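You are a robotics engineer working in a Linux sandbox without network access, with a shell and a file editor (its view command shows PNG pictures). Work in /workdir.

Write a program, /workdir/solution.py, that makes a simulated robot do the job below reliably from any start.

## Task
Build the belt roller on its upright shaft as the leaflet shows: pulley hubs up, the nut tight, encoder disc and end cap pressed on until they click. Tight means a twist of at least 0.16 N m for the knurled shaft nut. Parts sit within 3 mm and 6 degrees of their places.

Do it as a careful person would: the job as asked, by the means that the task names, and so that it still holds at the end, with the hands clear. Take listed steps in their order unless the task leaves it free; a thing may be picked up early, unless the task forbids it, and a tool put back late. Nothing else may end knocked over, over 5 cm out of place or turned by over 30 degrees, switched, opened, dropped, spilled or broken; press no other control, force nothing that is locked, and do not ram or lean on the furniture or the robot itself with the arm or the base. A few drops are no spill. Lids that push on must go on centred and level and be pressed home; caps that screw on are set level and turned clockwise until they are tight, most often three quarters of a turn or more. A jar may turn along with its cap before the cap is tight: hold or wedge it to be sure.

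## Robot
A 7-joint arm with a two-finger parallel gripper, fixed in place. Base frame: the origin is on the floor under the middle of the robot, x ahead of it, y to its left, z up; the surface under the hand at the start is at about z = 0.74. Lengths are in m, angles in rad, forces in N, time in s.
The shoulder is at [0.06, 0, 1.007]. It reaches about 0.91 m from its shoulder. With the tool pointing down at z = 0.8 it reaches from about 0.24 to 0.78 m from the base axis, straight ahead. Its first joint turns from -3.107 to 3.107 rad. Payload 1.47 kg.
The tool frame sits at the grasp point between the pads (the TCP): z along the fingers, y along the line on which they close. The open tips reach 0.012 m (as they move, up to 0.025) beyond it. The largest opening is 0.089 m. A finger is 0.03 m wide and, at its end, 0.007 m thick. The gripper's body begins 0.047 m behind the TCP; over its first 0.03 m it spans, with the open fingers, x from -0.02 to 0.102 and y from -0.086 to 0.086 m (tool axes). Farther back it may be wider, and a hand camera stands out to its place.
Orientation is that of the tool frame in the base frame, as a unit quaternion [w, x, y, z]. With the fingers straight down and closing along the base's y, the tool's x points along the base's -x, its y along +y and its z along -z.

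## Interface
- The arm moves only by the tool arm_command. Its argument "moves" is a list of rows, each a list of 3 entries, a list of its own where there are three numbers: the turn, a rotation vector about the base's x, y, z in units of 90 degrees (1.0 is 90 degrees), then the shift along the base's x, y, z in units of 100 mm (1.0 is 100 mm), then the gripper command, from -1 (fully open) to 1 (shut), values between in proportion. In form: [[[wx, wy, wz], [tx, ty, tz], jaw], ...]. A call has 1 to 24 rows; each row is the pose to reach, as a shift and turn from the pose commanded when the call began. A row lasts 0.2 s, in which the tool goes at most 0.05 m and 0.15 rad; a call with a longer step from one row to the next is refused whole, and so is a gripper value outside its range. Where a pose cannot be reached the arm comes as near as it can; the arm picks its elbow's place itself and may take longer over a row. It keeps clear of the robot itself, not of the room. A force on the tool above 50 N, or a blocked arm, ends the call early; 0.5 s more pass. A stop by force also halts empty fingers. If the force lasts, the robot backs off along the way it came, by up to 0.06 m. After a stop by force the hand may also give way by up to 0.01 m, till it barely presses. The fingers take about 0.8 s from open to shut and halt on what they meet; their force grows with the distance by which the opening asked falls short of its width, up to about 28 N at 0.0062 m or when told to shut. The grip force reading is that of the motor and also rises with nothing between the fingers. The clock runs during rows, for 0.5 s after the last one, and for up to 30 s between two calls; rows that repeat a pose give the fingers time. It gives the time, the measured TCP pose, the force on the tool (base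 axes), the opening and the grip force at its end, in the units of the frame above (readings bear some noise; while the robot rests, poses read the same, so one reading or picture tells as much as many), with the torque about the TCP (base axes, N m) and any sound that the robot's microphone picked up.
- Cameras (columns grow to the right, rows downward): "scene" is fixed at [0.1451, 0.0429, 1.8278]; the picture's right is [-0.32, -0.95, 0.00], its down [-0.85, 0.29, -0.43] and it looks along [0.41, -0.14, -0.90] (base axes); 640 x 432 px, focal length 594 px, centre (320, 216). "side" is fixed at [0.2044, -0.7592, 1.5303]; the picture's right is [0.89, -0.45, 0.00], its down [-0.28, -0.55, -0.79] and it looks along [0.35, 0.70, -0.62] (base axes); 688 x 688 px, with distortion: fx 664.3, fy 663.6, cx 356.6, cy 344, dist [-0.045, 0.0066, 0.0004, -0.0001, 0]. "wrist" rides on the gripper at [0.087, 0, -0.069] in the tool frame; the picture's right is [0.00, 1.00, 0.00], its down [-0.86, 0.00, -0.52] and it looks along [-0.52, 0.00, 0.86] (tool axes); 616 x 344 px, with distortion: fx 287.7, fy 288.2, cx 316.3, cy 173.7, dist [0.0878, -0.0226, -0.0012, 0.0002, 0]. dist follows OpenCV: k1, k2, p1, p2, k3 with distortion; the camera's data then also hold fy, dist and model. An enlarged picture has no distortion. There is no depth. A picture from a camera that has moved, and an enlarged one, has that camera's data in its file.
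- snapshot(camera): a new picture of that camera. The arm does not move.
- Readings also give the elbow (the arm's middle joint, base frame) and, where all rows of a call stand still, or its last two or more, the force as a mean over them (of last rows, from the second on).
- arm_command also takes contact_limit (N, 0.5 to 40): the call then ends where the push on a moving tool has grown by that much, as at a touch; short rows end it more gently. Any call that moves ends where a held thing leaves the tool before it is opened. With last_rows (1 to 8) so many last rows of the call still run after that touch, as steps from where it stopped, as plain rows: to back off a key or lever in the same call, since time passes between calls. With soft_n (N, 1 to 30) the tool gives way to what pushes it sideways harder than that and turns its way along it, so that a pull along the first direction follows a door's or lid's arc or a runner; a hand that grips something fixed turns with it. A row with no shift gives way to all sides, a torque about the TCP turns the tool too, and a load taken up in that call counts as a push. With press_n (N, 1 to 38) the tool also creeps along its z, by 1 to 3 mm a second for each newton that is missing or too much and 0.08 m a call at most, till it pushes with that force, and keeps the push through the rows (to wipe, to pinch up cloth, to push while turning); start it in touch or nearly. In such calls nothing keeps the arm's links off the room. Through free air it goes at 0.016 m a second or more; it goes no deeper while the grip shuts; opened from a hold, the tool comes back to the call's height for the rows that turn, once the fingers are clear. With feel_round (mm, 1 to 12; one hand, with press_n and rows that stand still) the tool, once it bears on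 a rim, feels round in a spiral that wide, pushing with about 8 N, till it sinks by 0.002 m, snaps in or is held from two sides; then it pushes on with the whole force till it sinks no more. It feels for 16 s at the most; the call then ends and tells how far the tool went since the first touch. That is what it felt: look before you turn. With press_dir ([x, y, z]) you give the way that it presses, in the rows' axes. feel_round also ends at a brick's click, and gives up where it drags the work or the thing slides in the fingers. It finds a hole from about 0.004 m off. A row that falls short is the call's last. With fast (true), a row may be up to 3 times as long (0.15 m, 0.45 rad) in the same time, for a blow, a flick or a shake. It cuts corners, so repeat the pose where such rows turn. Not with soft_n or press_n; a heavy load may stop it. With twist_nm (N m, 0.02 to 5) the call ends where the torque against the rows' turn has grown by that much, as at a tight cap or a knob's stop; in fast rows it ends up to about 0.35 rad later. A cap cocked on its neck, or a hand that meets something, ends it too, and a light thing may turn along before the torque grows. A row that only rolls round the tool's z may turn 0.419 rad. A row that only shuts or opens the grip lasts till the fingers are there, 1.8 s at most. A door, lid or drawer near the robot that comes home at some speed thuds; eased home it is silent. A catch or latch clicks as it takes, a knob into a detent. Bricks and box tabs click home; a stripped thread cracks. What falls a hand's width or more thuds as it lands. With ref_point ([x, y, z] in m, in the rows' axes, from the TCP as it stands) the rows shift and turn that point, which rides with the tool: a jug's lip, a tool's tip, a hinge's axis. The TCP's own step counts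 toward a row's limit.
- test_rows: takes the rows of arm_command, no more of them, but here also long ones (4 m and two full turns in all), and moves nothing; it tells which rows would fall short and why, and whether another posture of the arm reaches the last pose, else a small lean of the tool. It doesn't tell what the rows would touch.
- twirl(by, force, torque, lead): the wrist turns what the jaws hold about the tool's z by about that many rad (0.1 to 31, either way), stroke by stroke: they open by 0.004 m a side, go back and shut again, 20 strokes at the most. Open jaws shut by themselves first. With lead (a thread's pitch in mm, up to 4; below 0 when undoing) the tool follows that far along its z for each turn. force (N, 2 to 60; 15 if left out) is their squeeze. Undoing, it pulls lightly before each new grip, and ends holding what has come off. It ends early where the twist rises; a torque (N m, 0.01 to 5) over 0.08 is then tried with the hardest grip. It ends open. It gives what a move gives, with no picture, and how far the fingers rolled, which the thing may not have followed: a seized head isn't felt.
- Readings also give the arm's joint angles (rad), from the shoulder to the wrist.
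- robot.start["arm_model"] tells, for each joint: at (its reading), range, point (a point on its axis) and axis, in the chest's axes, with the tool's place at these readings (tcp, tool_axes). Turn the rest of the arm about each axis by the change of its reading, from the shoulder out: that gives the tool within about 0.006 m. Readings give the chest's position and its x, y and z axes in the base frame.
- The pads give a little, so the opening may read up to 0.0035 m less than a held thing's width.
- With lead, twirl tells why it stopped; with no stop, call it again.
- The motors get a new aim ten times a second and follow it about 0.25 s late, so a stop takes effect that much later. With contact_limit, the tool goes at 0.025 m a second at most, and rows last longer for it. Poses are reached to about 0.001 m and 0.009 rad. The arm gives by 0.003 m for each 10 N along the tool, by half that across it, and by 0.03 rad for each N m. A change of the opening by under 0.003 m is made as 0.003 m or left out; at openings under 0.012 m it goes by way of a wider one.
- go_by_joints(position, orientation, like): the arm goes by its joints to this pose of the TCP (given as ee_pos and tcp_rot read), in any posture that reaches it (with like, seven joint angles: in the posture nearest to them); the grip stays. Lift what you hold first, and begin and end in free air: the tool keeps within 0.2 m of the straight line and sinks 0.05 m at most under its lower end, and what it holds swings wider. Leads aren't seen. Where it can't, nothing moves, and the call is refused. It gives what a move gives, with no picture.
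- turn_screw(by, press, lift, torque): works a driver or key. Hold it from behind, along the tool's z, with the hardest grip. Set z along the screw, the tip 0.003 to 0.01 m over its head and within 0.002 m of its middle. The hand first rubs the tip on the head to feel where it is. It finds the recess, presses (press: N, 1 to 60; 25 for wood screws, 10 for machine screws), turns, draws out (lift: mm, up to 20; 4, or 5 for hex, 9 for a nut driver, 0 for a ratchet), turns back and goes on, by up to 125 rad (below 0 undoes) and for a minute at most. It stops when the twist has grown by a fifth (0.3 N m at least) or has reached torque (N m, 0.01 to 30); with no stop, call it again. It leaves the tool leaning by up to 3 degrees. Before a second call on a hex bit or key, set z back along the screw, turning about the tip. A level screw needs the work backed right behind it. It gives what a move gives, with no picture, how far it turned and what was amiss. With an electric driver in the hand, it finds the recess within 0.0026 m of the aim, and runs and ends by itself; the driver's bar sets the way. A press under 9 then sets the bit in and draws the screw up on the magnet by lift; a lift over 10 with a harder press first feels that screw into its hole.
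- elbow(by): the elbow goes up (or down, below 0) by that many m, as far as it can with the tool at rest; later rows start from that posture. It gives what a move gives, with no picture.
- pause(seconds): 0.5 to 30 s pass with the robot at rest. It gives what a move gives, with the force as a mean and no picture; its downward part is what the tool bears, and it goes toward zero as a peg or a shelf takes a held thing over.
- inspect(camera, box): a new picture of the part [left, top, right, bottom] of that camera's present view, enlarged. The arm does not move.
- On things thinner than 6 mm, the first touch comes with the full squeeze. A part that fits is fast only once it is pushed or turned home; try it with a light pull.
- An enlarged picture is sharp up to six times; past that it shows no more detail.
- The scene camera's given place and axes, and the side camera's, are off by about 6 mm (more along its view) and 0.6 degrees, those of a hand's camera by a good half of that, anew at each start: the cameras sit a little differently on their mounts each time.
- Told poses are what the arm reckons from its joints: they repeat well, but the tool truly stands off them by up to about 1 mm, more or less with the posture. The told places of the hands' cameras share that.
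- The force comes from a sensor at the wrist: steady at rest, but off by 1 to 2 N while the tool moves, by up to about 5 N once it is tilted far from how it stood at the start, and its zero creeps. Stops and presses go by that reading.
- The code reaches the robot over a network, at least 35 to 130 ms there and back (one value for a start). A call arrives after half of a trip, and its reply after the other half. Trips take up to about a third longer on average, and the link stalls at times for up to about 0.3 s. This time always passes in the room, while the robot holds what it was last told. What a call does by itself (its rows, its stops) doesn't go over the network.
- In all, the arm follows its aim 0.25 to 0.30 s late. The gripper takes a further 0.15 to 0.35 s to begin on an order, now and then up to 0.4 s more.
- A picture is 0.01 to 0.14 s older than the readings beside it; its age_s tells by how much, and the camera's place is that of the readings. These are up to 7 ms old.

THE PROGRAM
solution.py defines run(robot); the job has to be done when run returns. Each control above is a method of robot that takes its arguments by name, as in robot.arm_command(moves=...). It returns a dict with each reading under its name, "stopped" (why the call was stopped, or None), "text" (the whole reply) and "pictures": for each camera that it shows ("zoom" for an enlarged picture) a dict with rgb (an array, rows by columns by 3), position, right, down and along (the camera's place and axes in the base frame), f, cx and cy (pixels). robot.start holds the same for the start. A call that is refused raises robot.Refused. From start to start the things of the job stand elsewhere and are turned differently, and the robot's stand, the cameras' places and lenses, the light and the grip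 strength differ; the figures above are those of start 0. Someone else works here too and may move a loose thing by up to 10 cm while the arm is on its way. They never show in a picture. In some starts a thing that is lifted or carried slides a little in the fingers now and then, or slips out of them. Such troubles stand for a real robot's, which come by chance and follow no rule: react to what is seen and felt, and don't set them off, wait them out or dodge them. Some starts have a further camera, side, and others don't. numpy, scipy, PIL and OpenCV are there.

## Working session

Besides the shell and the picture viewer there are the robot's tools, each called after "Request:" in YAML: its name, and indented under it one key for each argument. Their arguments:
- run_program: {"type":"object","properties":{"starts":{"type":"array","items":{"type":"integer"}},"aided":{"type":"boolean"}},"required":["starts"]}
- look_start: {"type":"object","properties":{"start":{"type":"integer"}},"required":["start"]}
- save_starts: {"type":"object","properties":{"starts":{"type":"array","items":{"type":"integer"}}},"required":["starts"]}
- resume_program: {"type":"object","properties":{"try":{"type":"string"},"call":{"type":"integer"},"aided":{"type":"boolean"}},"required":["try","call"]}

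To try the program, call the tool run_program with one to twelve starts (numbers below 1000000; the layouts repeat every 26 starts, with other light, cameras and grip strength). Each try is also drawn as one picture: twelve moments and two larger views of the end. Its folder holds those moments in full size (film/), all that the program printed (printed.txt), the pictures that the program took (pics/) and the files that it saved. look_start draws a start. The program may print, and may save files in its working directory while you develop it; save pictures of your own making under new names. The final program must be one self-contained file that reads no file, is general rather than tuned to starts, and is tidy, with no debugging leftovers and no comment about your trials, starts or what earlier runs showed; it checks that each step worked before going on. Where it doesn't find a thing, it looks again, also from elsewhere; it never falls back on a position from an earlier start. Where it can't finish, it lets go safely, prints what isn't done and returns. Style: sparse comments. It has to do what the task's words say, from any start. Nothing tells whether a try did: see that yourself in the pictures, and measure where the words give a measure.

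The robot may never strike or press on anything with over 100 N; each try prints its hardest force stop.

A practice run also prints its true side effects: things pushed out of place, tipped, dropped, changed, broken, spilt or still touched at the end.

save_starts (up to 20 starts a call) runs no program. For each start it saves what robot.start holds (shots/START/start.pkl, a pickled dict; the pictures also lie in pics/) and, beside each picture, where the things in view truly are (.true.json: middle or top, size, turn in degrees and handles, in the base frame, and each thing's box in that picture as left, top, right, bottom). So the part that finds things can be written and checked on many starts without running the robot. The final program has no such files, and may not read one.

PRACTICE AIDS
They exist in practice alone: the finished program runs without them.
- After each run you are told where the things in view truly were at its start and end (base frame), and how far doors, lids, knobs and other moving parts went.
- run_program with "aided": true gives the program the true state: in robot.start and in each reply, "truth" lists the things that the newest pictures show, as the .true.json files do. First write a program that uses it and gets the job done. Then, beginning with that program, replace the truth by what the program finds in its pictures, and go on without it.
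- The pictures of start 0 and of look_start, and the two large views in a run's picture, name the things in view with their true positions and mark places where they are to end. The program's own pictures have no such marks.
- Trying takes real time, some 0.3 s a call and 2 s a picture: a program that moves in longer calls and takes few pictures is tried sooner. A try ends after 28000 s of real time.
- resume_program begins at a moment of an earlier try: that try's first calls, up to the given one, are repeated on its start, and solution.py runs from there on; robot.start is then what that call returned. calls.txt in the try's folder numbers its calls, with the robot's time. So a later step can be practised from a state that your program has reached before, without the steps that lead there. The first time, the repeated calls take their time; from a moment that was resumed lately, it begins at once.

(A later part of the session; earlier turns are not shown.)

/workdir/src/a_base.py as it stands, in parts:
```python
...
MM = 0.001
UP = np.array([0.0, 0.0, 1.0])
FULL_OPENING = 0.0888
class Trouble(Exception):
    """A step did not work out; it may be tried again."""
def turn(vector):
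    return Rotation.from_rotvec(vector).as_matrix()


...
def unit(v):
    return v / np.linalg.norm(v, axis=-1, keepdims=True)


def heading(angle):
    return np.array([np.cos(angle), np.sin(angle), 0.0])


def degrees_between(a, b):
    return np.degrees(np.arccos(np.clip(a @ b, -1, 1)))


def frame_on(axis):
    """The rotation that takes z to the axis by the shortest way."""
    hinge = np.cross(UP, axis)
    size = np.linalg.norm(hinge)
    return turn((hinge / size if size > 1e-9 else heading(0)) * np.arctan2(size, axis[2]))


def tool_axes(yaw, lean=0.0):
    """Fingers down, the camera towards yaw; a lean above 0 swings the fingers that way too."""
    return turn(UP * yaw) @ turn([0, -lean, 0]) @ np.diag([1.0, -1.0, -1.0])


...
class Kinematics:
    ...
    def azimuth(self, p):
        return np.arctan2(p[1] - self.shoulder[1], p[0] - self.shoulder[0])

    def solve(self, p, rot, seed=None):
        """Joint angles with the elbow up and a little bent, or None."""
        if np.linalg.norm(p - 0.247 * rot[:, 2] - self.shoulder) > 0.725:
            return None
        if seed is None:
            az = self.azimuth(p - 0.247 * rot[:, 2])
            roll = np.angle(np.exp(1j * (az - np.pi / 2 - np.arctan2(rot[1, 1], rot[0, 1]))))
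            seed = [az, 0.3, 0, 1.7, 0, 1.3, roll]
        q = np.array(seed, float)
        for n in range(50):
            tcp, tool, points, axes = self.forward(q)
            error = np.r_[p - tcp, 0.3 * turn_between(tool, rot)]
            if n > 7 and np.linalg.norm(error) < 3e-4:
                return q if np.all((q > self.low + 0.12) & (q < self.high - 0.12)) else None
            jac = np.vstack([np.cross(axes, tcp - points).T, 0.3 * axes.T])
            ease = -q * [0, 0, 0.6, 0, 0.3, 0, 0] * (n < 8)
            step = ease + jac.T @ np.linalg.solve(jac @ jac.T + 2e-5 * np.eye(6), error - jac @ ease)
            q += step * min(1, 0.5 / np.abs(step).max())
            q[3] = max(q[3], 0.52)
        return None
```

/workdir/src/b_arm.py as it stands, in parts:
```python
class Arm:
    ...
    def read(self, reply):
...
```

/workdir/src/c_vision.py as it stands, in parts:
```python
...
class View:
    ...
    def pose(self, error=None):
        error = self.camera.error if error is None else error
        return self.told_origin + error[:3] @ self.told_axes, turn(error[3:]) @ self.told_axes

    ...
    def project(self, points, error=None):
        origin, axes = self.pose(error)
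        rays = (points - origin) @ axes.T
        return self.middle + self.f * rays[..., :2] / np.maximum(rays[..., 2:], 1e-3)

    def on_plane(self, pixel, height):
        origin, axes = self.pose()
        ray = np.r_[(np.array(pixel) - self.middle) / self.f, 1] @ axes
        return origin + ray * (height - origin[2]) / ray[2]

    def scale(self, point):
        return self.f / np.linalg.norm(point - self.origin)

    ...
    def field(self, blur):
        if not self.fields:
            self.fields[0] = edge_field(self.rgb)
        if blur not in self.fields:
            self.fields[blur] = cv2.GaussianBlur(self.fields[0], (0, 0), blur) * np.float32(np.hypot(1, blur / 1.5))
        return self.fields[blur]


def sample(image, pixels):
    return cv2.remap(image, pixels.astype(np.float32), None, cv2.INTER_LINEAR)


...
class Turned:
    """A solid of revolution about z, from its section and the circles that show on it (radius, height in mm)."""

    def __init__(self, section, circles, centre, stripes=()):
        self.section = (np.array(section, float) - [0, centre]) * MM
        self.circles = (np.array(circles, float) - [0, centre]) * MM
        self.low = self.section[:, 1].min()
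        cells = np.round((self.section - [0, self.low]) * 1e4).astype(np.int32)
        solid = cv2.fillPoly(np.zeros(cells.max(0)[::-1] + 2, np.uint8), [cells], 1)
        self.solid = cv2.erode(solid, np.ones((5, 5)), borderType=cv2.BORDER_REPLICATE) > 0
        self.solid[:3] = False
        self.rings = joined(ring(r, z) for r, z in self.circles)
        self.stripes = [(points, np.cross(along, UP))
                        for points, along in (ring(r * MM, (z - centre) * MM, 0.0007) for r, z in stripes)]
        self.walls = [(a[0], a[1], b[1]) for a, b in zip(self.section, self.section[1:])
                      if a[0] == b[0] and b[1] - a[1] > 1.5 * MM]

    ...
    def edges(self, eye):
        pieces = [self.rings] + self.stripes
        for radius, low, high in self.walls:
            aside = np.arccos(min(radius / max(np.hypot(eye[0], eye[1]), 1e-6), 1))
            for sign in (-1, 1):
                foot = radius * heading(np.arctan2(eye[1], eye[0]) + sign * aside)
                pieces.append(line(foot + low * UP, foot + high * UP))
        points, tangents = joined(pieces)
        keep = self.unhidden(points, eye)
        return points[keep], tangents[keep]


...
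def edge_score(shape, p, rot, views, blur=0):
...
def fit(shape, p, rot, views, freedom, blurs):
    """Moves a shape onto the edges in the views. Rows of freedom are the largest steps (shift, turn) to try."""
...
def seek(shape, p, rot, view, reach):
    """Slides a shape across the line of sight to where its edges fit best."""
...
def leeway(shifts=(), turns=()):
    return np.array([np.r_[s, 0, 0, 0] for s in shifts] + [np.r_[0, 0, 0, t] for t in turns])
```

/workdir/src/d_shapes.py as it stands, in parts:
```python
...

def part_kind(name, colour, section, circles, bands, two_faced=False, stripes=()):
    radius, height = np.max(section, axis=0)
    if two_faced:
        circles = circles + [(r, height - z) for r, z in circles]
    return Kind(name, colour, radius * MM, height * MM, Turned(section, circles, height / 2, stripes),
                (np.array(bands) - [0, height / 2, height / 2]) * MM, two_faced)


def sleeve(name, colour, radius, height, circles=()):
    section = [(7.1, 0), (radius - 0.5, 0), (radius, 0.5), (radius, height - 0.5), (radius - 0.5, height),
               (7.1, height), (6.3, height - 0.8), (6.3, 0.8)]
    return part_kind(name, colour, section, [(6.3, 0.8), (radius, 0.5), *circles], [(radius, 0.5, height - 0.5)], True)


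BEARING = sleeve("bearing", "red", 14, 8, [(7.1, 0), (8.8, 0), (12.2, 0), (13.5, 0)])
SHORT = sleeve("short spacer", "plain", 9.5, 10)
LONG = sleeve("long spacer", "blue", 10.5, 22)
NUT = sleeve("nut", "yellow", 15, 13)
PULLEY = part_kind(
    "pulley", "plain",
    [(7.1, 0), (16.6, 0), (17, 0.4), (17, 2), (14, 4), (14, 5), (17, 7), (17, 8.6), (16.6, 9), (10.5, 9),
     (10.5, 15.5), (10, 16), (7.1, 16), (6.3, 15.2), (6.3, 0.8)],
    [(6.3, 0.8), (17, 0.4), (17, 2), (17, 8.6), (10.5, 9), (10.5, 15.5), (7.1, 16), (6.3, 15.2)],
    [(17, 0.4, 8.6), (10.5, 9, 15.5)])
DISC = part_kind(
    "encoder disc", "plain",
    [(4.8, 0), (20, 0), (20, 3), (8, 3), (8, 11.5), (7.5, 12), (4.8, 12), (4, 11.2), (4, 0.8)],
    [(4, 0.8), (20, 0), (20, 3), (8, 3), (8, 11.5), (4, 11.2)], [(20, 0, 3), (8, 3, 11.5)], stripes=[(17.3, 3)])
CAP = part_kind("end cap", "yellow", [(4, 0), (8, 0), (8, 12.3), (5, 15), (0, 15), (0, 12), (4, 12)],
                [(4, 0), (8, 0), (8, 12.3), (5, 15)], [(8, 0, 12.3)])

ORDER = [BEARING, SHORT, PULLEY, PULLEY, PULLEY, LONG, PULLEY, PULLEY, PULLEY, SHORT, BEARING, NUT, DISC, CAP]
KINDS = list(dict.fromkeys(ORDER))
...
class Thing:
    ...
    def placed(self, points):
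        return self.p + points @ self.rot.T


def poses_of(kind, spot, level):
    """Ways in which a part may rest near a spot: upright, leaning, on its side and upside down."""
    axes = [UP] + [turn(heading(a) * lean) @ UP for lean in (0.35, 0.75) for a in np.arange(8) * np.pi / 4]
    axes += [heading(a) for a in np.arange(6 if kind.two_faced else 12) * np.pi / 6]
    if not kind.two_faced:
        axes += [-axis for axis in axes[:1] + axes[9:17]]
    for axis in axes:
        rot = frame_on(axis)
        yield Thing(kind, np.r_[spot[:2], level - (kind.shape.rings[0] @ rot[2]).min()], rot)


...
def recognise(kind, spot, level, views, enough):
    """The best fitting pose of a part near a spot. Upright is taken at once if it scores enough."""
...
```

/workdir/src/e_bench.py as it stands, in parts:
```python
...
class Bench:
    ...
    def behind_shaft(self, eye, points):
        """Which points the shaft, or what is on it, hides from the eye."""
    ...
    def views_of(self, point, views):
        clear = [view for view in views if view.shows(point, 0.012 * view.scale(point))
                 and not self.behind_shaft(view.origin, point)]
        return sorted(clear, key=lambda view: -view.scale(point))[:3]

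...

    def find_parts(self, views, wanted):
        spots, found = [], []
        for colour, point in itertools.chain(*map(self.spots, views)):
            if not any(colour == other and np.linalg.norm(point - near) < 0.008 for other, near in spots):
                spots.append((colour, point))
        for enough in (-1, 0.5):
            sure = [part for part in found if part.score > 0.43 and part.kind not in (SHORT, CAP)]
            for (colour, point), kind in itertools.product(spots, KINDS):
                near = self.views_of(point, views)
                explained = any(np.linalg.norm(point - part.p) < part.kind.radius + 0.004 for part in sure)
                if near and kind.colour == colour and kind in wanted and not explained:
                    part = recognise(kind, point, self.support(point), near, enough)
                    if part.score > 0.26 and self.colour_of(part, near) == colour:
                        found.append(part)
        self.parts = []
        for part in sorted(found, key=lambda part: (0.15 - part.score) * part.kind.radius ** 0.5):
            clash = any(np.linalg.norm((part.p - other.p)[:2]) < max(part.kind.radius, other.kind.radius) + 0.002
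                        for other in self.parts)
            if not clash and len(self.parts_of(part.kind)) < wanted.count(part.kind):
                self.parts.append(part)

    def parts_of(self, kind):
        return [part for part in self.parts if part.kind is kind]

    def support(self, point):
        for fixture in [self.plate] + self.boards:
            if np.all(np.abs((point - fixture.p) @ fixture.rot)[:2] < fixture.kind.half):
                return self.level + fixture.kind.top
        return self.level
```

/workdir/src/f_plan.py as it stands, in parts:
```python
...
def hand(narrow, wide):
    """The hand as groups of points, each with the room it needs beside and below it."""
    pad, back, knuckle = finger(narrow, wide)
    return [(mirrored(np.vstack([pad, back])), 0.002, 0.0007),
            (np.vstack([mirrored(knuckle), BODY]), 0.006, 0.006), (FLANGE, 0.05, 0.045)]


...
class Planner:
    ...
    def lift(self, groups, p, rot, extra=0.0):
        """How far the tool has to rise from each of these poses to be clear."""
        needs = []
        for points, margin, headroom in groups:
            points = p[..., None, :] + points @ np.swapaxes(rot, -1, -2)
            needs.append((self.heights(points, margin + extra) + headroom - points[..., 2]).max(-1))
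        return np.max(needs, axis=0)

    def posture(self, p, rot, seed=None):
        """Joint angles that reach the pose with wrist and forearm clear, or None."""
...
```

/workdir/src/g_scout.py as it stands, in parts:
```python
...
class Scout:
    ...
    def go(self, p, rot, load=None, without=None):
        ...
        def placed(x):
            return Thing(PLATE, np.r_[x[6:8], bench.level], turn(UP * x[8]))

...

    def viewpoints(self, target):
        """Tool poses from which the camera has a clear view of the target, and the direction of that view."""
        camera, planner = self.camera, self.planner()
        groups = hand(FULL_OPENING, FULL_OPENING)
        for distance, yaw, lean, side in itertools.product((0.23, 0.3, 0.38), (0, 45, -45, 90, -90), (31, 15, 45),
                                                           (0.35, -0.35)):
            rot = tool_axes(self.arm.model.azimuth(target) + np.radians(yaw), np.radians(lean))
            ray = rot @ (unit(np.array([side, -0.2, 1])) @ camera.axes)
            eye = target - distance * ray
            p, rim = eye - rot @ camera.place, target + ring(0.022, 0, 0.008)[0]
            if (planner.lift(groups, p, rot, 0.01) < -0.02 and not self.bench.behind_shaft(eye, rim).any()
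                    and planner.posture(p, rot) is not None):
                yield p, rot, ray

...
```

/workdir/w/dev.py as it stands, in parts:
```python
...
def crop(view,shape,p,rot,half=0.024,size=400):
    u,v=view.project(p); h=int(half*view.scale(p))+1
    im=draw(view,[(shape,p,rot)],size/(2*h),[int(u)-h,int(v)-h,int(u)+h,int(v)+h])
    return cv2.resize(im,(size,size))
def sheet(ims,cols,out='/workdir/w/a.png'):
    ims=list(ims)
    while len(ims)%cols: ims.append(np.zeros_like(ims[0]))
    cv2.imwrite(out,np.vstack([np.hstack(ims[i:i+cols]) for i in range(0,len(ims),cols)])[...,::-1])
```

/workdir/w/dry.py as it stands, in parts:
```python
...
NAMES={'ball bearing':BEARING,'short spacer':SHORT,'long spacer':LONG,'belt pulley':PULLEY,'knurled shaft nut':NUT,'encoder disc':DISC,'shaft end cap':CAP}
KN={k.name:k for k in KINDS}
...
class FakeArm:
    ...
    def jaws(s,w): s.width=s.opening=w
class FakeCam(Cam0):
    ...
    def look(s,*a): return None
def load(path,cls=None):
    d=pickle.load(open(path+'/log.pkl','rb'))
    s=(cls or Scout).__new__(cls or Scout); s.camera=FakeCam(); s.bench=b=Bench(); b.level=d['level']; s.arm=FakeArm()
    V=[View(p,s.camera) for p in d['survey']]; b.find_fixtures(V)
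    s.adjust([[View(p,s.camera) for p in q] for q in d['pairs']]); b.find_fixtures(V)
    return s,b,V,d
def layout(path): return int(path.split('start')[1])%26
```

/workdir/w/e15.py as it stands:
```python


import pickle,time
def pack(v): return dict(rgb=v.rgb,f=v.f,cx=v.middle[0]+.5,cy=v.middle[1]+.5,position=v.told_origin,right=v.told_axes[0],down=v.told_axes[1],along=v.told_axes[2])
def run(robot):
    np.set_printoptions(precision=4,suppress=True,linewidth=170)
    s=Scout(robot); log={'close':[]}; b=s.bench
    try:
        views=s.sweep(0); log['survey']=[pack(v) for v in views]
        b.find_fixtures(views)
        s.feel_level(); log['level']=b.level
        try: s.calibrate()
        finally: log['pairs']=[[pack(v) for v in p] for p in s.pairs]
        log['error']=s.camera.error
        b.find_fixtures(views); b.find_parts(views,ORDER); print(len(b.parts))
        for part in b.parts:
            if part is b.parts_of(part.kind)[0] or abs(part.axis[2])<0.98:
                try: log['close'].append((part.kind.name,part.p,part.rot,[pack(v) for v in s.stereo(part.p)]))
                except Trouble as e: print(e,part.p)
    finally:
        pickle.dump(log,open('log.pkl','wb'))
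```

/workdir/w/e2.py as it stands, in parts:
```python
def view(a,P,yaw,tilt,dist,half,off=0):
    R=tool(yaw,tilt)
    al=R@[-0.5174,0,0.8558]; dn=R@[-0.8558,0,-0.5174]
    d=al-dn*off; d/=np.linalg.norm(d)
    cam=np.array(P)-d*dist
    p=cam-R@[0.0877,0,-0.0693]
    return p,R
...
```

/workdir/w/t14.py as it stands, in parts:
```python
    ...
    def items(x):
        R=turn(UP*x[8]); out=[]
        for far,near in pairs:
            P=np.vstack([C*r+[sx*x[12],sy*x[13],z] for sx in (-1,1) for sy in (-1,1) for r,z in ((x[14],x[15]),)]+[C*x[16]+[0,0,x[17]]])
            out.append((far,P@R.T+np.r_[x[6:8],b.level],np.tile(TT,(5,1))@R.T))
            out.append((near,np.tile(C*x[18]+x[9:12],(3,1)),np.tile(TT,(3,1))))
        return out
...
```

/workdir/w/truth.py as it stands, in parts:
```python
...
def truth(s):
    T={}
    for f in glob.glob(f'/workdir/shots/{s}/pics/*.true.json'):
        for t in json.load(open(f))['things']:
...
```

View /workdir/w/a.png

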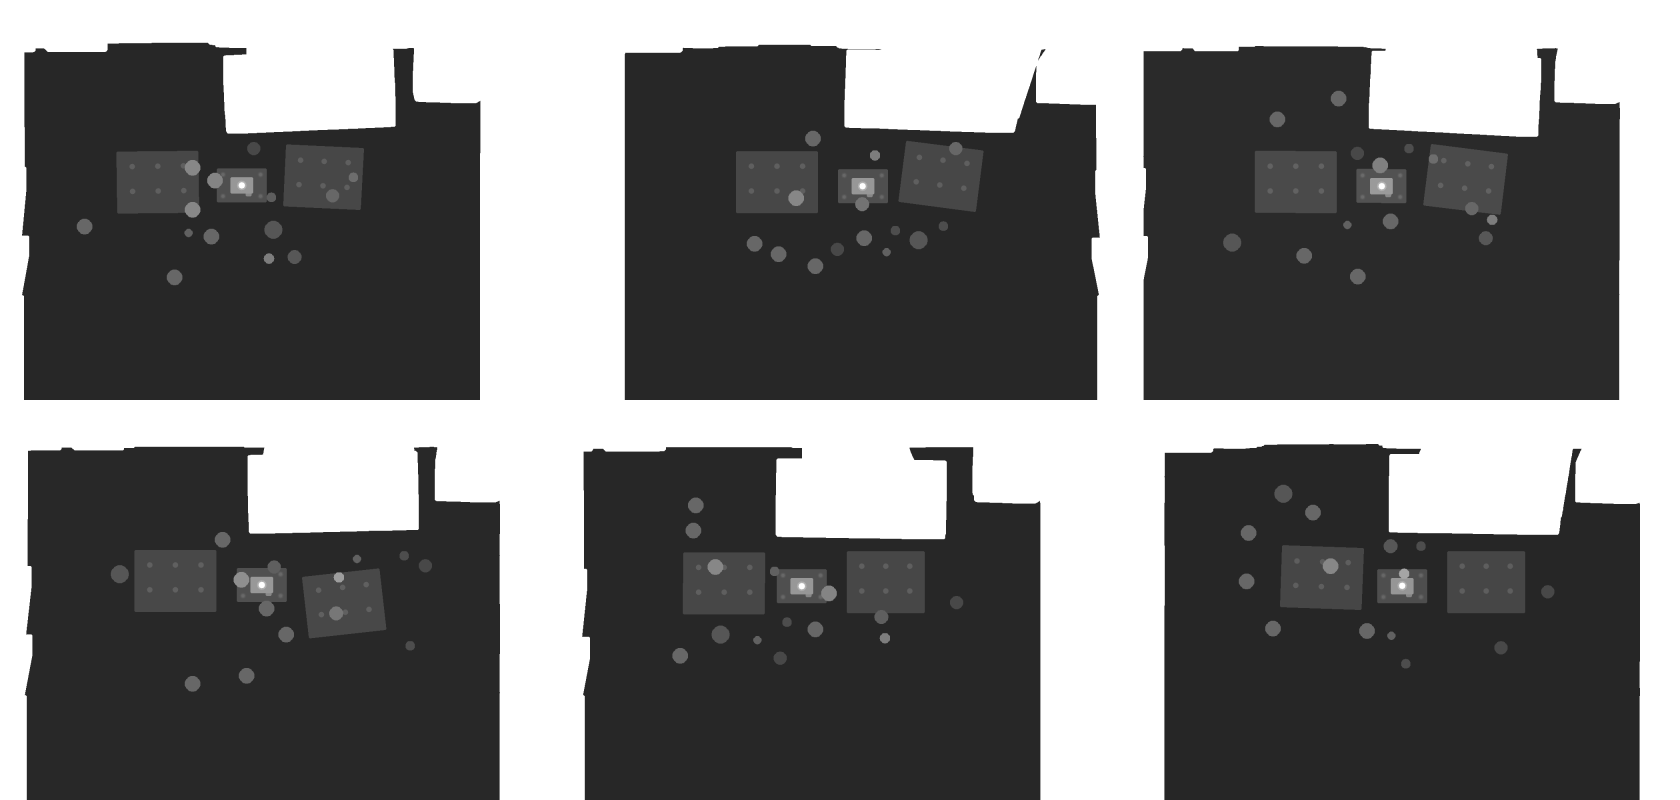

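```bash
cd /workdir && python - <<'E'
p='/workdir/src/a_base.py'; s=open(p).read()
s=s.replace('''"""Joint angles with the elbow up and a little bent, or None."""''','''"""Joint angles with the elbow up, and elbow and wrist a little bent, or None."""''')
s=s.replace("return q if np.all((q > self.low + 0.12) & (q < self.high - 0.12)) else None","return q if q[5] > 0.3 and np.all((q > self.low + 0.12) & (q < self.high - 0.12)) else None")
open(p,'w').write(s)
p='/workdir/src/g_scout.py'; s=open(p).read()
a=s.index("    def viewpoints")
s=s[:a]+'''    def viewpoints(self, part):
        """Tool poses from which the camera has a clear view of a part, and the direction of that view."""
        camera, planner = self.camera, self.planner()
        groups, rim = hand(FULL_OPENING, FULL_OPENING), part.placed(part.kind.shape.rings[0])
        for distance, yaw, lean, side in itertools.product((0.24, 0.31, 0.38), (0, 45, -45, 90, -90), (15, 0, 31, 45),
                                                           (0.35, -0.35)):
            rot = tool_axes(self.arm.model.azimuth(part.p) + np.radians(yaw), np.radians(lean))
            ray = rot @ (unit(np.array([side, -0.2, 1])) @ camera.axes)
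            eye = part.p - distance * ray
            p = eye - rot @ camera.place
            if (planner.lift(groups, p, rot, 0.01) < -0.02 and self.bench.behind_shaft(eye, rim).mean() < 0.1
                    and planner.posture(p, rot) is not None):
                yield p, rot, ray

    def stereo(self, part):
        """Two enlarged pictures of a part from well apart."""
        views, rays = [], []
        for p, rot, ray in self.viewpoints(part):
            if all(degrees_between(ray, other) > 22 for other in rays):
                self.go(p, rot)
                if self.arm.width < FULL_OPENING:
                    self.arm.jaws(FULL_OPENING)
                views.append(self.camera.look(part.p, 0.03))
                rays.append(ray)
            if len(views) == 2:
                return views
        raise Trouble("there is no clear view of the part")
'''
open(p,'w').write(s)
E
cat > w/t17.py <<'E'
exec(open('w/dry.py').read())
for path in sys.argv[1:]:
    s,b,V,d=load(path)
    b.parts=[Thing(NAMES[t['name']],np.array(t['centre']),np.eye(3)) for t in truth(layout(path))]
    t0=time.time()
    for part in b.parts:
        try: s.stereo(part)
        except Trouble as e: print(path[-2:],e,part.p,s.arm.p,s.arm.q.round(2))
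    print(path[-2:],len(s.arm.path),round(time.time()-t0,1))
E
python w/t17.py runs/024_start*; sed -i 's/s.stereo(part.p)/s.stereo(part)/' w/e15.py
cat > w/t18.py <<'E'
exec(open('w/dry.py').read())
ims=[]
for path in sys.argv[1:]:
    s,b,V,d=load(path); T=truth(layout(path))
    for name,p,rot,pics in d['close']:
        k=KN[name]; vs=[View(x,s.camera) for x in pics]; t0=time.time()
        t=min(T,key=lambda t:np.linalg.norm(p-t['centre']))
        r=recognise(k,p,b.support(p),vs,0.6)
        print(path[-2:],name,t['name'],t['tilt'],f'{r.score:.2f} tilt {degrees_between(r.axis,UP):.0f}',((r.p-t['centre'])*1000).round(1),f'{time.time()-t0:.1f}s')
        ims+=[crop(vs[0],k.shape,r.p,r.rot,0.024,230)]
sheet(ims,8)
E
python w/t18.py runs/024_start*
```

```text
80 no way leads there [0.728 0.065 0.744] [0.5984 0.0298 0.8385] [-0.23  0.29  0.14  2.22  1.36  0.61 -2.16]
80 29 3.7
86 37 2.3
89 41 3.3
91 33 1.6
97 37 2.4
99 42 3.4
80 nut knurled shaft nut 0 0.47 tilt 3 [ 0.9 -0.6  0.5] 0.2s
80 pulley belt pulley 0 0.43 tilt 1 [ 0.8 -0.7 -0.2] 0.3s
80 encoder disc short spacer 90 0.41 tilt 82 [-10.5  27.6  26.4] 0.4s
86 pulley belt pulley 0 0.44 tilt 0 [-1.3 -1.9  0.6] 0.3s
86 end cap shaft end cap 0 0.72 tilt 0 [-1.2 -2.   1.2] 0.1s
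86 long spacer long spacer 0 0.72 tilt 0 [-0.9 -2.6 -0.5] 0.1s
86 bearing ball bearing 0 0.37 tilt 1 [-1.3 -1.4 -2. ] 0.2s
86 short spacer short spacer 0 0.32 tilt 14 [-1.7 -2.5 -4.7] 0.1s
86 nut knurled shaft nut 49 0.30 tilt 45 [-1.5 -1.2 -0.9] 0.2s
89 bearing ball bearing 0 0.38 tilt 2 [-1.2  0.7  1.1] 0.3s
89 end cap shaft end cap 0 0.77 tilt 0 [-0.1  0.3  1.5] 0.1s
89 pulley belt pulley 0 0.40 tilt 2 [-0.9  0.6  0.5] 0.3s
89 nut knurled shaft nut 0 0.40 tilt 4 [-1.1 -0.6  1.1] 0.2s
91 long spacer long spacer 0 0.46 tilt 1 [ 1.8  0.1 -2.1] 0.2s
91 pulley belt pulley 0 0.45 tilt 0 [1.9 1.3 0.8] 0.3s
91 bearing ball bearing 0 0.44 tilt 0 [2.2 0.4 0.3] 0.3s
91 nut knurled shaft nut 0 0.42 tilt 2 [ 2.6  0.8 -0.4] 0.2s
91 bearing ball bearing 31 0.51 tilt 31 [ 2.   0.2 -0.3] 0.3s
91 short spacer short spacer 0 0.45 tilt 0 [ 1.5 -0.3 -0. ] 0.1s
97 pulley belt pulley 0 0.37 tilt 1 [-1.4  1.2 -3.7] 0.3s
99 nut knurled shaft nut 0 0.47 tilt 2 [-0.3 -1.6  0.2] 0.2s
```

View /workdir/w/a.png

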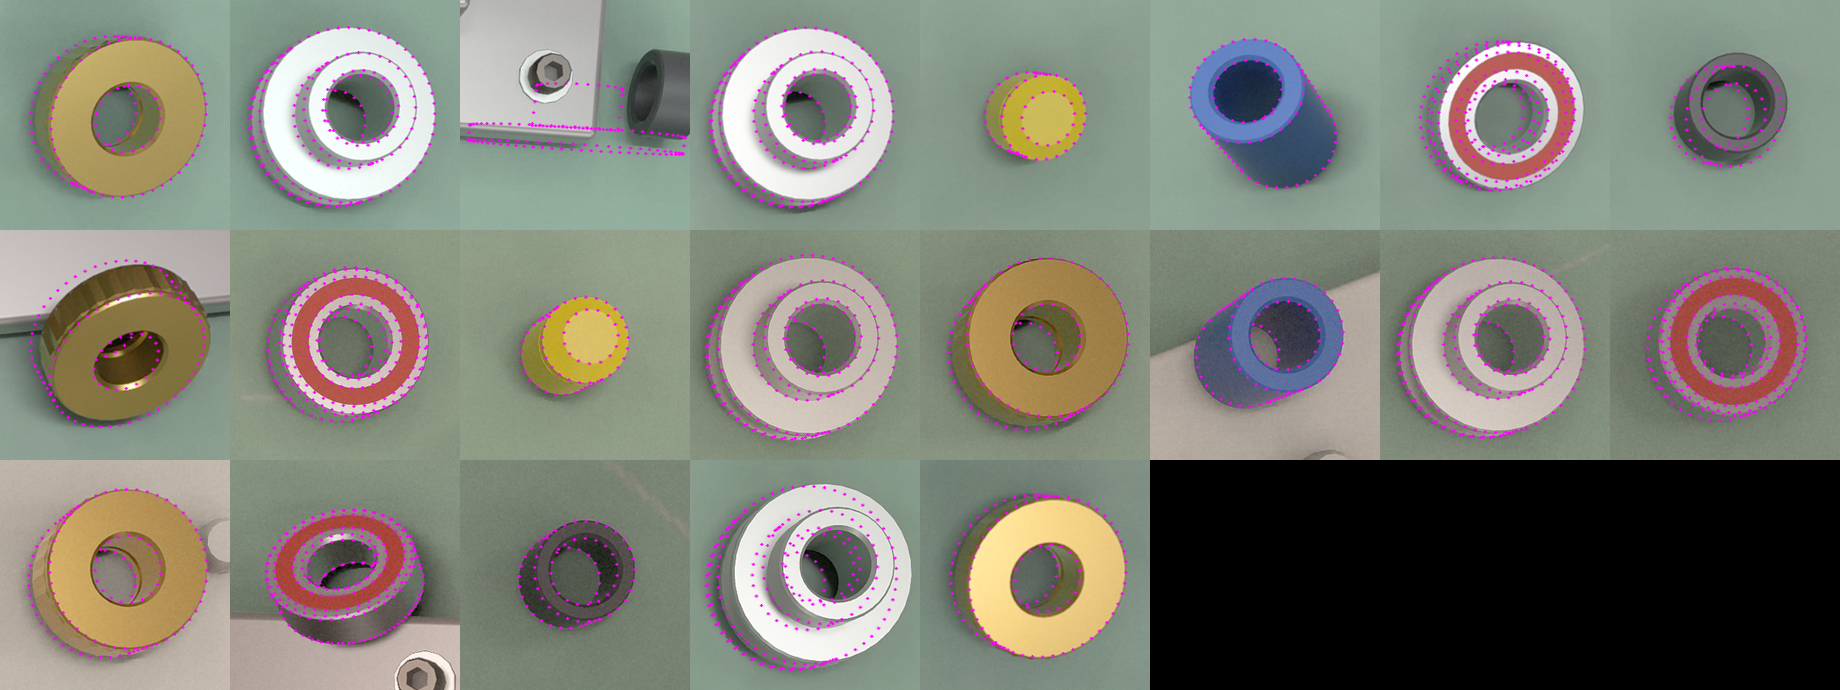

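```bash
cd /workdir && cat > w/t19.py <<'E'
exec(open('w/dry.py').read())
A=np.linspace(0,2*np.pi,48,endpoint=False); C=np.c_[np.cos(A),np.sin(A),0*A]; TT=np.c_[-np.sin(A),np.cos(A),0*A]
data={k:[] for k in KINDS}
for path in sys.argv[1:]:
    s,b,V,d=load(path); T=truth(layout(path))
    for name,p,rot,pics in d.get('close',[]):
        k=KN[name]; t=min(T,key=lambda t:np.linalg.norm(p-t['centre']))
        if NAMES[t['name']] is not k or t['tilt']: continue
        for x in pics:
            v=View(x,s.camera); q=np.r_[p[:2],b.support(p)+k.height/2]
            q=seek(k.shape,q,np.eye(3),v,0.004); q=v.on_plane(v.project(q),b.support(p)+k.height/2)
            q,_,sc=fit(k.shape,q,np.eye(3),[v],leeway(0.001*np.eye(3)[:2]),[3,2,1,1,0,0]); data[k].append((v,q,sc))
    t=[t for t in T if t['name']=='encoder disc'][0]; c=np.array(t['centre']); k=DISC
    for v in b.views_of(c,V):
        sh=Turned([(4.8, 0), (20, 0), (20, 3), (8, 3), (8, 11.5), (7.5, 12), (4.8, 12), (4, 11.2), (4, 0.8)],[(20,3),(15.3,3),(8,11.5),(4,11.2)],6)
        q=seek(sh,c,np.eye(3),v,0.005); q=v.on_plane(v.project(q),b.level+0.006)
        q,_,sc=fit(sh,q,np.eye(3),[v],leeway(0.001*np.eye(3)[:2]),[1,1,0,0]); data[k].append((v,q,sc))
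ims=[]
for k,L in data.items():
    rs=np.arange(3,21.5,0.1)*MM; zs=np.arange(-2,24,0.1)*MM; M=np.zeros((len(zs),len(rs)))
    for v,q,sc in L:
        for i,z in enumerate(zs):
            P=q+C[None]*rs[:,None,None]+UP*(z-k.height/2); px=v.project(P); t=unit(v.project(P+TT*1e-4)-px); n=t[...,::-1]*[1,-1]
            M[i]+=(sample(v.field(0),px)*np.dstack([n[...,0]**2-n[...,1]**2,2*n[...,0]*n[...,1]])).sum(-1).mean(1)/len(L)
    pk=(M>0.2)&(M==ndimage.maximum_filter(M,(13,5)))
    print(k.name,len(L),np.round([x[2] for x in L],2)[:12],[(round(rs[j]*1000,1),round(zs[i]*1000,1),round(M[i,j],2)) for i,j in zip(*np.nonzero(pk))])
    im=cv2.resize(np.dstack([np.clip(M*400,0,255).astype(np.uint8)]*3),None,fx=2,fy=2)
    for r,z in k.shape.circles: cv2.circle(im,(int((r/MM-3)*20),int(((z+k.height/2)/MM+2)*20)),3,(255,0,0),-1)
    ims.append(im[::-1].copy())
sheet(ims,4)
E
python w/t19.py runs/024_start* runs/023_start*
```

```text
bearing 6 [0.44 0.47 0.43 0.42 0.42 0.46] [(11.7, 0.6, 0.22), (6.3, 0.9, 0.43), (14.1, 1.0, 0.21), (14.8, 1.0, 0.29), (15.0, 1.7, 0.29), (5.1, 1.9, 0.24), (5.5, 3.1, 0.3), (15.4, 3.4, 0.26), (10.6, 3.5, 0.24), (7.6, 4.2, 0.29), (8.0, 5.5, 0.31), (13.0, 5.6, 0.34), (6.6, 6.6, 0.49), (6.2, 7.7, 0.35), (13.6, 8.0, 0.79), (7.0, 8.1, 0.75), (8.8, 8.1, 0.85), (12.0, 8.1, 0.83), (12.6, 10.4, 0.34), (7.8, 10.6, 0.33), (10.1, 12.6, 0.23)]
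short spacer 4 [0.63 0.57 0.56 0.49] [(10.7, -1.1, 0.26), (5.4, -1.0, 0.23), (10.3, -0.1, 0.28), (9.6, 0.7, 0.42), (6.2, 1.1, 0.36), (10.7, 1.3, 0.27), (4.0, 2.0, 0.24), (10.2, 2.5, 0.3), (4.6, 2.9, 0.24), (5.0, 4.2, 0.33), (11.7, 4.4, 0.25), (11.2, 5.6, 0.29), (7.7, 5.9, 0.31), (8.2, 7.1, 0.31), (6.1, 7.3, 0.28), (6.6, 8.5, 0.47), (6.3, 9.2, 0.51), (7.0, 9.9, 0.77), (5.9, 10.3, 0.29), (9.2, 10.3, 0.62), (7.8, 13.4, 0.29)]
pulley 10 [0.49 0.49 0.47 0.48 0.49 0.49 0.46 0.48 0.48 0.48] [(7.0, -1.0, 0.25), (18.0, -0.9, 0.25), (17.7, -0.1, 0.25), (6.1, 1.4, 0.26), (17.0, 1.8, 0.39), (18.8, 4.2, 0.31), (15.3, 4.6, 0.2), (18.1, 5.7, 0.35), (10.5, 5.9, 0.31), (3.7, 7.2, 0.22), (11.0, 7.3, 0.28), (17.2, 7.6, 0.39), (10.4, 8.7, 0.44), (16.6, 9.0, 0.82), (11.5, 9.4, 0.29), (8.2, 10.9, 0.26), (12.0, 11.4, 0.31), (8.7, 12.2, 0.24), (11.6, 12.3, 0.36), (6.6, 14.6, 0.56), (6.3, 15.4, 0.57), (13.6, 15.5, 0.2), (10.5, 15.6, 0.5), (10.0, 15.9, 0.79), (7.0, 16.0, 0.79), (13.1, 16.5, 0.21), (11.4, 19.9, 0.21), (8.5, 20.1, 0.26)]
long spacer 4 [0.8  0.78 0.69 0.68] [(10.4, 0.0, 0.38), (11.3, 0.0, 0.2), (10.5, 14.3, 0.2), (8.6, 16.1, 0.26), (8.2, 16.8, 0.25), (9.1, 17.3, 0.28), (8.7, 18.1, 0.26), (9.4, 18.3, 0.22), (9.1, 18.9, 0.21), (6.3, 21.3, 0.79), (10.5, 21.5, 0.76), (7.0, 22.0, 0.7), (10.2, 22.3, 0.64)]
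nut 8 [0.5  0.37 0.44 0.3  0.48 0.32 0.36 0.51] [(15.3, 0.5, 0.21), (15.5, 2.1, 0.21), (5.8, 3.5, 0.23), (16.3, 3.6, 0.21), (15.1, 3.7, 0.25), (6.3, 3.8, 0.23), (5.9, 4.7, 0.23), (4.9, 7.0, 0.28), (17.0, 7.4, 0.27), (16.6, 8.5, 0.28), (6.5, 11.7, 0.46), (7.0, 13.0, 0.59), (14.7, 13.2, 0.56)]
encoder disc 19 [0.29 0.29 0.36 0.31 0.32 0.21 0.24 0.21 0.25 0.34 0.33 0.27] [(4.1, -0.1, 0.27), (7.9, 1.0, 0.32), (18.9, 1.2, 0.27), (14.9, 1.6, 0.57), (6.0, 4.8, 0.39), (7.5, 9.4, 0.28), (4.5, 10.0, 0.5), (11.0, 11.7, 0.2)]
end cap 4 [0.85 0.83 0.79 0.79] [(8.1, 0.6, 0.45), (9.9, 2.1, 0.25), (9.0, 3.5, 0.26), (9.9, 3.7, 0.25), (9.6, 4.9, 0.27), (10.0, 6.2, 0.31), (8.1, 8.0, 0.2), (7.2, 9.7, 0.25), (8.0, 12.2, 0.85), (5.0, 14.9, 0.81), (5.9, 17.5, 0.29)]
```

View /workdir/w/a.png

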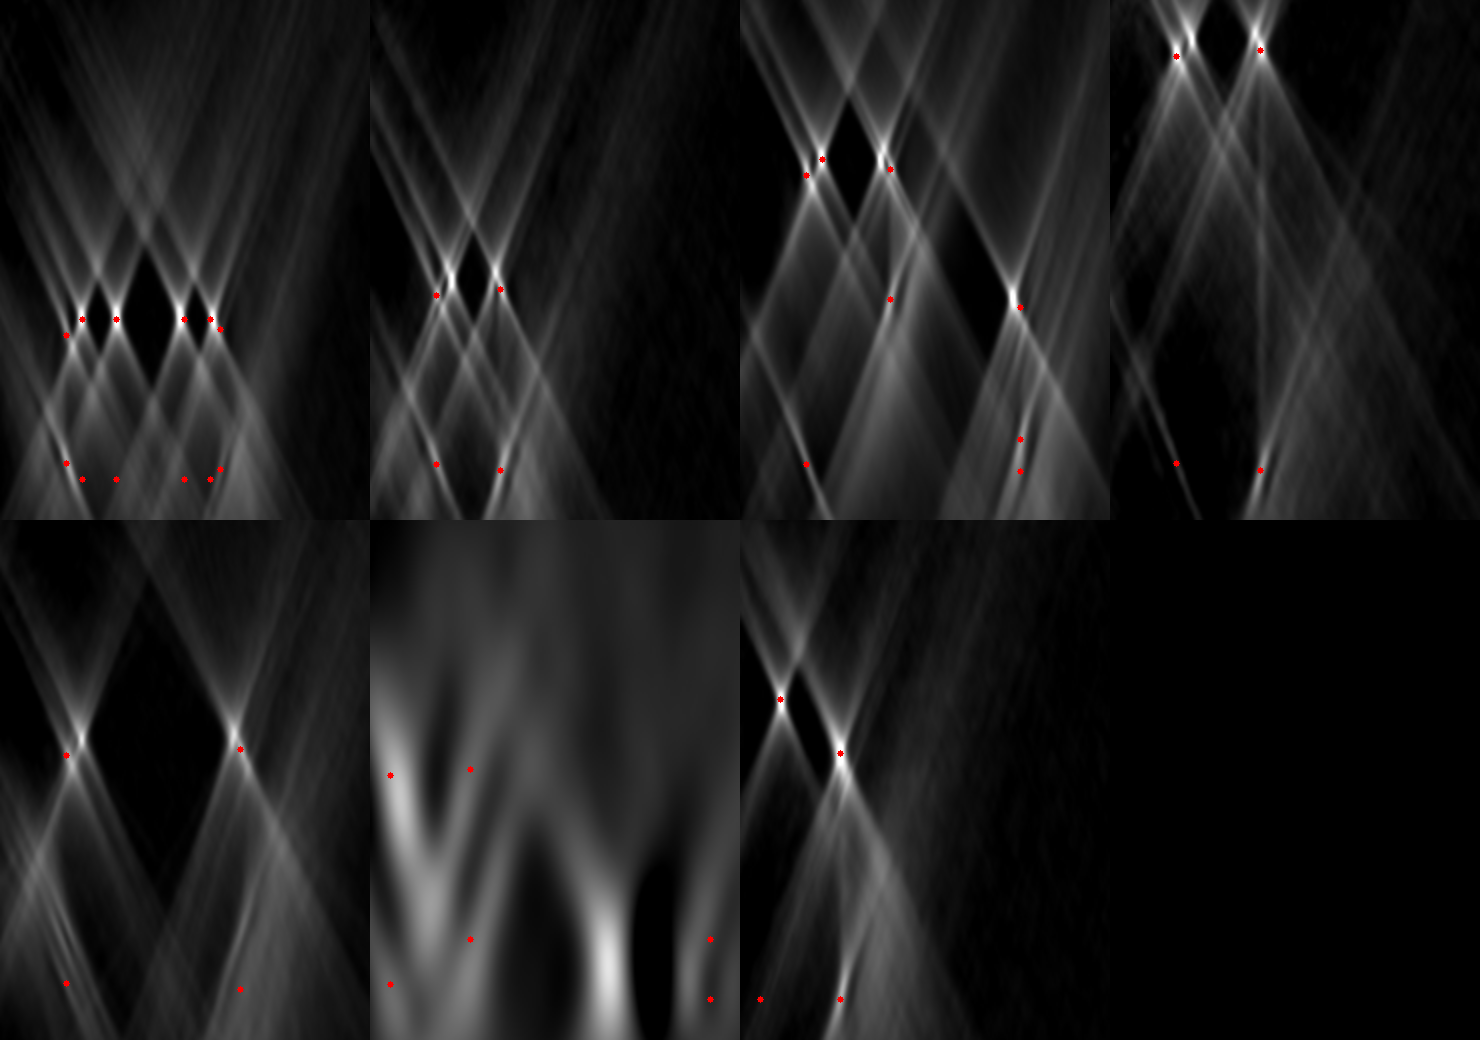

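```bash
cd /workdir && python - <<'E'
p='/workdir/src/c_vision.py'; s=open(p).read()
s=s.replace("centre, stripes=()):","centre):")
a=s.index("        self.stripes = "); b=s.index("        self.walls = ")
s=s[:a]+s[b:]
s=s.replace("[self.rings] + self.stripes","[self.rings]")
open(p,'w').write(s)
p='/workdir/src/d_shapes.py'; s=open(p).read()
s=s.replace(", two_faced=False, stripes=()):",", two_faced=False):").replace("height / 2, stripes)","height / 2)")
a=s.index("def sleeve"); b=s.index("CAP = ")
s=s[:a]+'''def sleeve(name, colour, radius, height, circles=()):
    section = [(7, 0), (radius - 0.4, 0), (radius, 0.4), (radius, height - 0.4), (radius - 0.4, height), (7, height),
               (6.3, height - 0.7), (6.3, 0.7)]
    circles = [(6.3, 0.7), (7, 0), (radius - 0.4, 0), (radius, 0.4), *circles]
    return part_kind(name, colour, section, circles, [(radius, 0.5, height - 0.5)], True)


BEARING = sleeve("bearing", "red", 14, 8, [(8.8, 0), (12, 0)])
SHORT = sleeve("short spacer", "plain", 9.5, 10)
LONG = sleeve("long spacer", "blue", 10.5, 22)
NUT = sleeve("nut", "yellow", 15, 13)
PULLEY = part_kind(
    "pulley", "plain",
    [(7, 0), (16.6, 0), (17, 0.4), (17, 1.8), (14, 4), (14, 5), (17, 7.3), (17, 8.6), (16.6, 9), (10.5, 9),
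     (10.5, 15.6), (10.1, 16), (7, 16), (6.3, 15.3), (6.3, 0.7)],
    [(6.3, 0.7), (7, 0), (16.6, 0), (17, 1.8), (17, 7.3), (16.6, 9), (10.5, 9), (10.5, 15.6), (10.1, 16), (7, 16),
     (6.3, 15.3)],
    [(17, 0.4, 8.6), (10.5, 9, 15.5)])
DISC = part_kind(
    "encoder disc", "plain",
    [(4.6, 0), (20, 0), (20, 3), (8, 3), (8, 11.6), (7.6, 12), (4.6, 12), (4, 11.3), (4, 0.7)],
    [(4, 0.7), (20, 0), (20, 3), (18.9, 3), (14.9, 3), (8, 3), (7.6, 12), (4.6, 12)], [(20, 0, 3), (8, 3, 11.5)])
'''+s[b:]
a=s.index("def poses_of")
s=s[:a]+'''    def lowest(self):
        points = self.placed(self.kind.shape.rings[0])
        return points[points[:, 2].argmin()]


def poses_of(kind, spot, level):
    """Ways in which a part may rest near a spot: upright, leaning, on its side and upside down."""
    axes = [UP] + [turn(heading(a) * lean) @ UP for lean in (0.35, 0.75) for a in np.arange(8) * np.pi / 4]
    if kind is not DISC:
        axes += [heading(a) for a in np.arange(6 if kind.two_faced else 12) * np.pi / 6]
    if not kind.two_faced:
        axes += [-axis for axis in axes[:1] + axes[9:17]]
    for axis in axes:
        rot = frame_on(axis)
        yield Thing(kind, np.r_[spot[:2], level - (kind.shape.rings[0] @ rot[2]).min()], rot)


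def refit(part, views, blurs, shift, tilt):
    """Fits a part to the views, with blurs given in mm."""
    blurs = [round(blur * MM * views[0].scale(part.p)) for blur in blurs]
    freedom = leeway(shift * np.eye(3), tilt * part.rot.T[:2])
    return Thing(part.kind, *fit(part.kind.shape, part.p, part.rot, views, freedom, blurs))


def triangulated(part, views, tilt):
    """Fits a part in each view on its own, since the arm's reckoning differs a little from pose to pose."""
    fits = [refit(part, [view], [1, 0.7, 0.4, 0.2, 0, 0], 0.0015, tilt) for view in views]
    rays = [unit(one.p - view.origin) for one, view in zip(fits, views)]
    weights = [(np.eye(3) - 0.98 * np.outer(ray, ray)) * max(one.score, 0.01) ** 2 for ray, one in zip(rays, fits)]
    p = np.linalg.solve(sum(weights), sum(weight @ one.p for weight, one in zip(weights, fits)))
    axis = unit(sum(one.axis * max(one.score, 0.01) ** 2 for one in fits))
    return Thing(part.kind, p, frame_on(axis), np.mean([one.score for one in fits]))
'''
s=s.replace("@ self.rot.T\n\n\n    def lowest","@ self.rot.T\n\n    def lowest")
open(p,'w').write(s)
p='/workdir/src/e_bench.py'; s=open(p).read()
s=s.replace('''    def find_parts(''','''    def at_rest(self, part, views):
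        """Sets a fitted part down on what is under it. An unlikely pose loses some of its score."""
        flat = abs(part.axis[2]) > np.cos(0.12)
        rested = Thing(part.kind, part.p, frame_on(UP * np.sign(part.axis[2])) if flat else part.rot, part.score)
        gap = rested.lowest()[2] - self.support(part.p if flat else rested.lowest())
        if abs(gap) < 0.003 + 0.002 / (views[0].scale(part.p) * MM):
            ray = sum(unit(part.p - view.origin) for view in views)
            rested.p = part.p - ray * gap / ray[2]
        else:
            rested.score -= 0.08
        rested.score -= 0.03 * (not flat) + 0.03 * (part.axis[2] < 0.5 and not part.kind.two_faced)
        return rested

    def recognise(self, kind, spot, views, enough):
        """The best fitting pose of a part near a spot. Upright is taken at once if it scores enough."""
        upright, *others = poses_of(kind, spot, self.support(spot))
        best = self.at_rest(triangulated(refit(upright, views, [3, 2, 1.5], 0.004, 0.01), views, 0.02), views)
        if best.score > enough:
            return best
        others = [refit(part, views, [2.5, 1.5, 1], 0.004, 0.15) for part in others]
        blur = round(views[0].scale(spot) * MM)
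        others.sort(key=lambda part: -edge_score(kind.shape, part.p, part.rot, views, blur))
        return max([best] + [self.at_rest(triangulated(part, views, 0.08), views) for part in others[:5]],
                   key=lambda part: part.score)

    def find_parts(''')
s=s.replace("recognise(kind, point, self.support(point), near, enough)","self.recognise(kind, point, near, enough)")
open(p,'w').write(s)
E
sed -i 's/r=recognise(k,p,b.support(p),vs,0.6)/r=b.recognise(k,p,vs,0.6)/' w/t18.py
python w/t18.py runs/024_start* &
cat > w/t15.py <<'E'
exec(open('w/dry.py').read())
for path in sys.argv[1:]:
    s,b,V,d=load(path)
    T=truth(layout(path))
    t0=time.time(); b.find_parts(V,ORDER); out=[]; used=[]
    for t in T:
        c=np.array(t['centre']); k=NAMES[t['name']]
        m=[p for p in b.parts_of(k) if np.linalg.norm((p.p-c)[:2])<0.008]; used+=m
        if not m: out.append(f"MISS {k.name} {c} tilt {t['tilt']} {b.recognise(k,c,b.views_of(c,V),0.5).score if b.views_of(c,V) else 0:.2f}"); continue
        tilt=degrees_between(m[0].axis,UP); tilt=min(tilt,180-tilt) if k.two_faced else tilt
        if abs(tilt-t['tilt'])>10 or t['tilt'] or m[0].score<0.4: out.append(f"{k.name} {m[0].score:.2f} tilt {tilt:.0f}/{t['tilt']}")
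    out+=[f'FALSE {p.kind.name} {p.p.round(3)} {p.score:.2f} {p.axis[2]:.2f}' for p in b.parts if p not in used]
    print(path[-12:],len(b.parts),f'{time.time()-t0:.0f}s',out,np.round(s.report[2:],2))
E
python w/t15.py runs/023_start* runs/024_start*; wait
```

```text
80 nut knurled shaft nut 0 0.55 tilt 0 [ 0.8 -0.5  0.3] 0.3s
80 pulley belt pulley 0 0.52 tilt 0 [ 0.6 -0.4 -0.2] 0.5s
80 encoder disc short spacer 90 0.01 tilt 141 [-3.2 21.3 18. ] 0.4s
86 pulley belt pulley 0 0.25 tilt 0 [-1.6 -1.9 -7. ] 0.5s
86 end cap shaft end cap 0 0.85 tilt 0 [-1.3 -2.   0.4] 0.1s
86 long spacer long spacer 0 0.71 tilt 0 [-1.1 -2.8 -0.1] 0.1s
86 bearing ball bearing 0 0.45 tilt 0 [-1.2 -1.4 -0.1] 0.4s
86 short spacer short spacer 0 0.59 tilt 0 [-0.7 -1.7 -0.1] 0.3s
86 nut knurled shaft nut 49 0.44 tilt 49 [-1.1 -1.7  2.2] 0.3s
89 bearing ball bearing 0 0.54 tilt 0 [-1.2  0.4  0.5] 0.4s
89 end cap shaft end cap 0 0.80 tilt 0 [-0.   0.3  1. ] 0.1s
89 pulley belt pulley 0 0.62 tilt 0 [-0.9  0.6  0.5] 0.1s
89 nut knurled shaft nut 0 0.48 tilt 0 [-1.  -0.6  1. ] 0.3s
91 long spacer long spacer 0 0.61 tilt 0 [1.4 0.3 0.2] 0.1s
91 pulley belt pulley 0 0.60 tilt 0 [2.1 1.3 0.2] 0.5s
91 bearing ball bearing 0 0.53 tilt 0 [2.3 0.3 0.2] 0.4s
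91 nut knurled shaft nut 0 0.51 tilt 0 [2.3 1.  0.7] 0.3s
91 bearing ball bearing 31 0.54 tilt 31 [ 1.6 -0.   0.6] 0.4s
91 short spacer short spacer 0 0.51 tilt 0 [ 1.5 -0.2  0.2] 0.3s
97 pulley belt pulley 0 0.48 tilt 0 [-1.9  0.3 -0.1] 0.5s
99 nut knurled shaft nut 0 0.54 tilt 0 [-0.5 -1.4  0.2] 0.3s
s/023_start0 14 12s ['encoder disc 0.35 tilt 0/0'] [0.1  0.63]
/023_start27 13 12s ['MISS encoder disc [ 0.747 -0.017  0.746] tilt 0 0.25'] [0.09 0.3 ]
/023_start29 14 15s ['short spacer 0.46 tilt 41/39', 'encoder disc 0.34 tilt 0/0'] [0.09 0.27]
/024_start80 14 13s ['short spacer 0.47 tilt 90/90', 'pulley 0.46 tilt 29/30', 'encoder disc 0.33 tilt 0/0'] [0.12 0.33]
/024_start86 14 22s ['nut 0.39 tilt 51/49', 'MISS encoder disc [ 0.499 -0.197  0.746] tilt 0 0.32', 'FALSE encoder disc [0.62  0.    0.756] 0.45 0.26'] [0.11 0.29]
/024_start89 13 17s ['long spacer 0.43 tilt 90/90', 'pulley 0.41 tilt 24/24', 'MISS encoder disc [0.493 0.419 0.746] tilt 0 0.16'] [0.12 0.35]
/024_start91 13 16s ['bearing 0.48 tilt 31/31', 'MISS encoder disc [0.664 0.4   0.746] tilt 0 0.25'] [0.09 0.27]
/024_start97 14 16s ['MISS short spacer [0.671 0.163 0.75 ] tilt 43 0.39', 'pulley 0.40 tilt 25/27', 'nut 0.52 tilt 0/14', 'encoder disc 0.27 tilt 0/0', 'FALSE short spacer [ 0.702 -0.212  0.758] 0.38 -0.18'] [0.11 0.36]
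/024_start99 14 6s [] [0.1  0.37]
```

```bash
cd /workdir && cat > w/t16.py <<'E'
exec(open('w/dry.py').read())
ims=[]
for path in ['runs/024_start89','runs/024_start91','runs/023_start27','runs/024_start97']:
    s,b,V,d=load(path); T=truth(layout(path))
    c=np.array([t for t in T if t['name']=='encoder disc'][0]['centre']); near=b.views_of(c,V)
    r=b.recognise(DISC,c,near,0)
    for v in near[:2]:
        q=refit(r,[v],[0.7,0,0],0.001,0.001); print(q.score,v.scale(c)*MM)
        ims.append(crop(v,DISC.shape,q.p,q.rot,0.026,300))
s,b,V,d=load('runs/024_start86')
name,p,rot,pics=d['close'][0]; vs=[View(x,s.camera) for x in pics]
up=next(poses_of(PULLEY,p,0.74)); r=refit(up, vs, [3, 2, 1.5], 0.004, 0.01); print(r.p)
for v in vs:
    ims.append(crop(v,PULLEY.shape,r.p,r.rot,0.026,300))
    q=refit(r,[v],[1, 0.7, 0.4, 0.2, 0, 0], 0.0015, 0.02); print(q.p,q.score); ims.append(crop(v,PULLEY.shape,q.p,q.rot,0.026,300))
sheet(ims,6)
E
python w/t16.py
```

```text
0.24143939471689968 1.1421697281777505
0.2522667649388268 1.1496238686623304
0.23605254884952462 1.0992510986437065
0.23872898087451108 1.0860268794956152
0.0983274443174516 1.1450913233919908
0.1364657190613891 1.0514783162048915
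[ 0.5022 -0.063   0.7428]
[ 0.5026 -0.0631  0.7403] 0.32157369465955454
[ 0.5025 -0.0626  0.74  ] 0.3280074465401056
```

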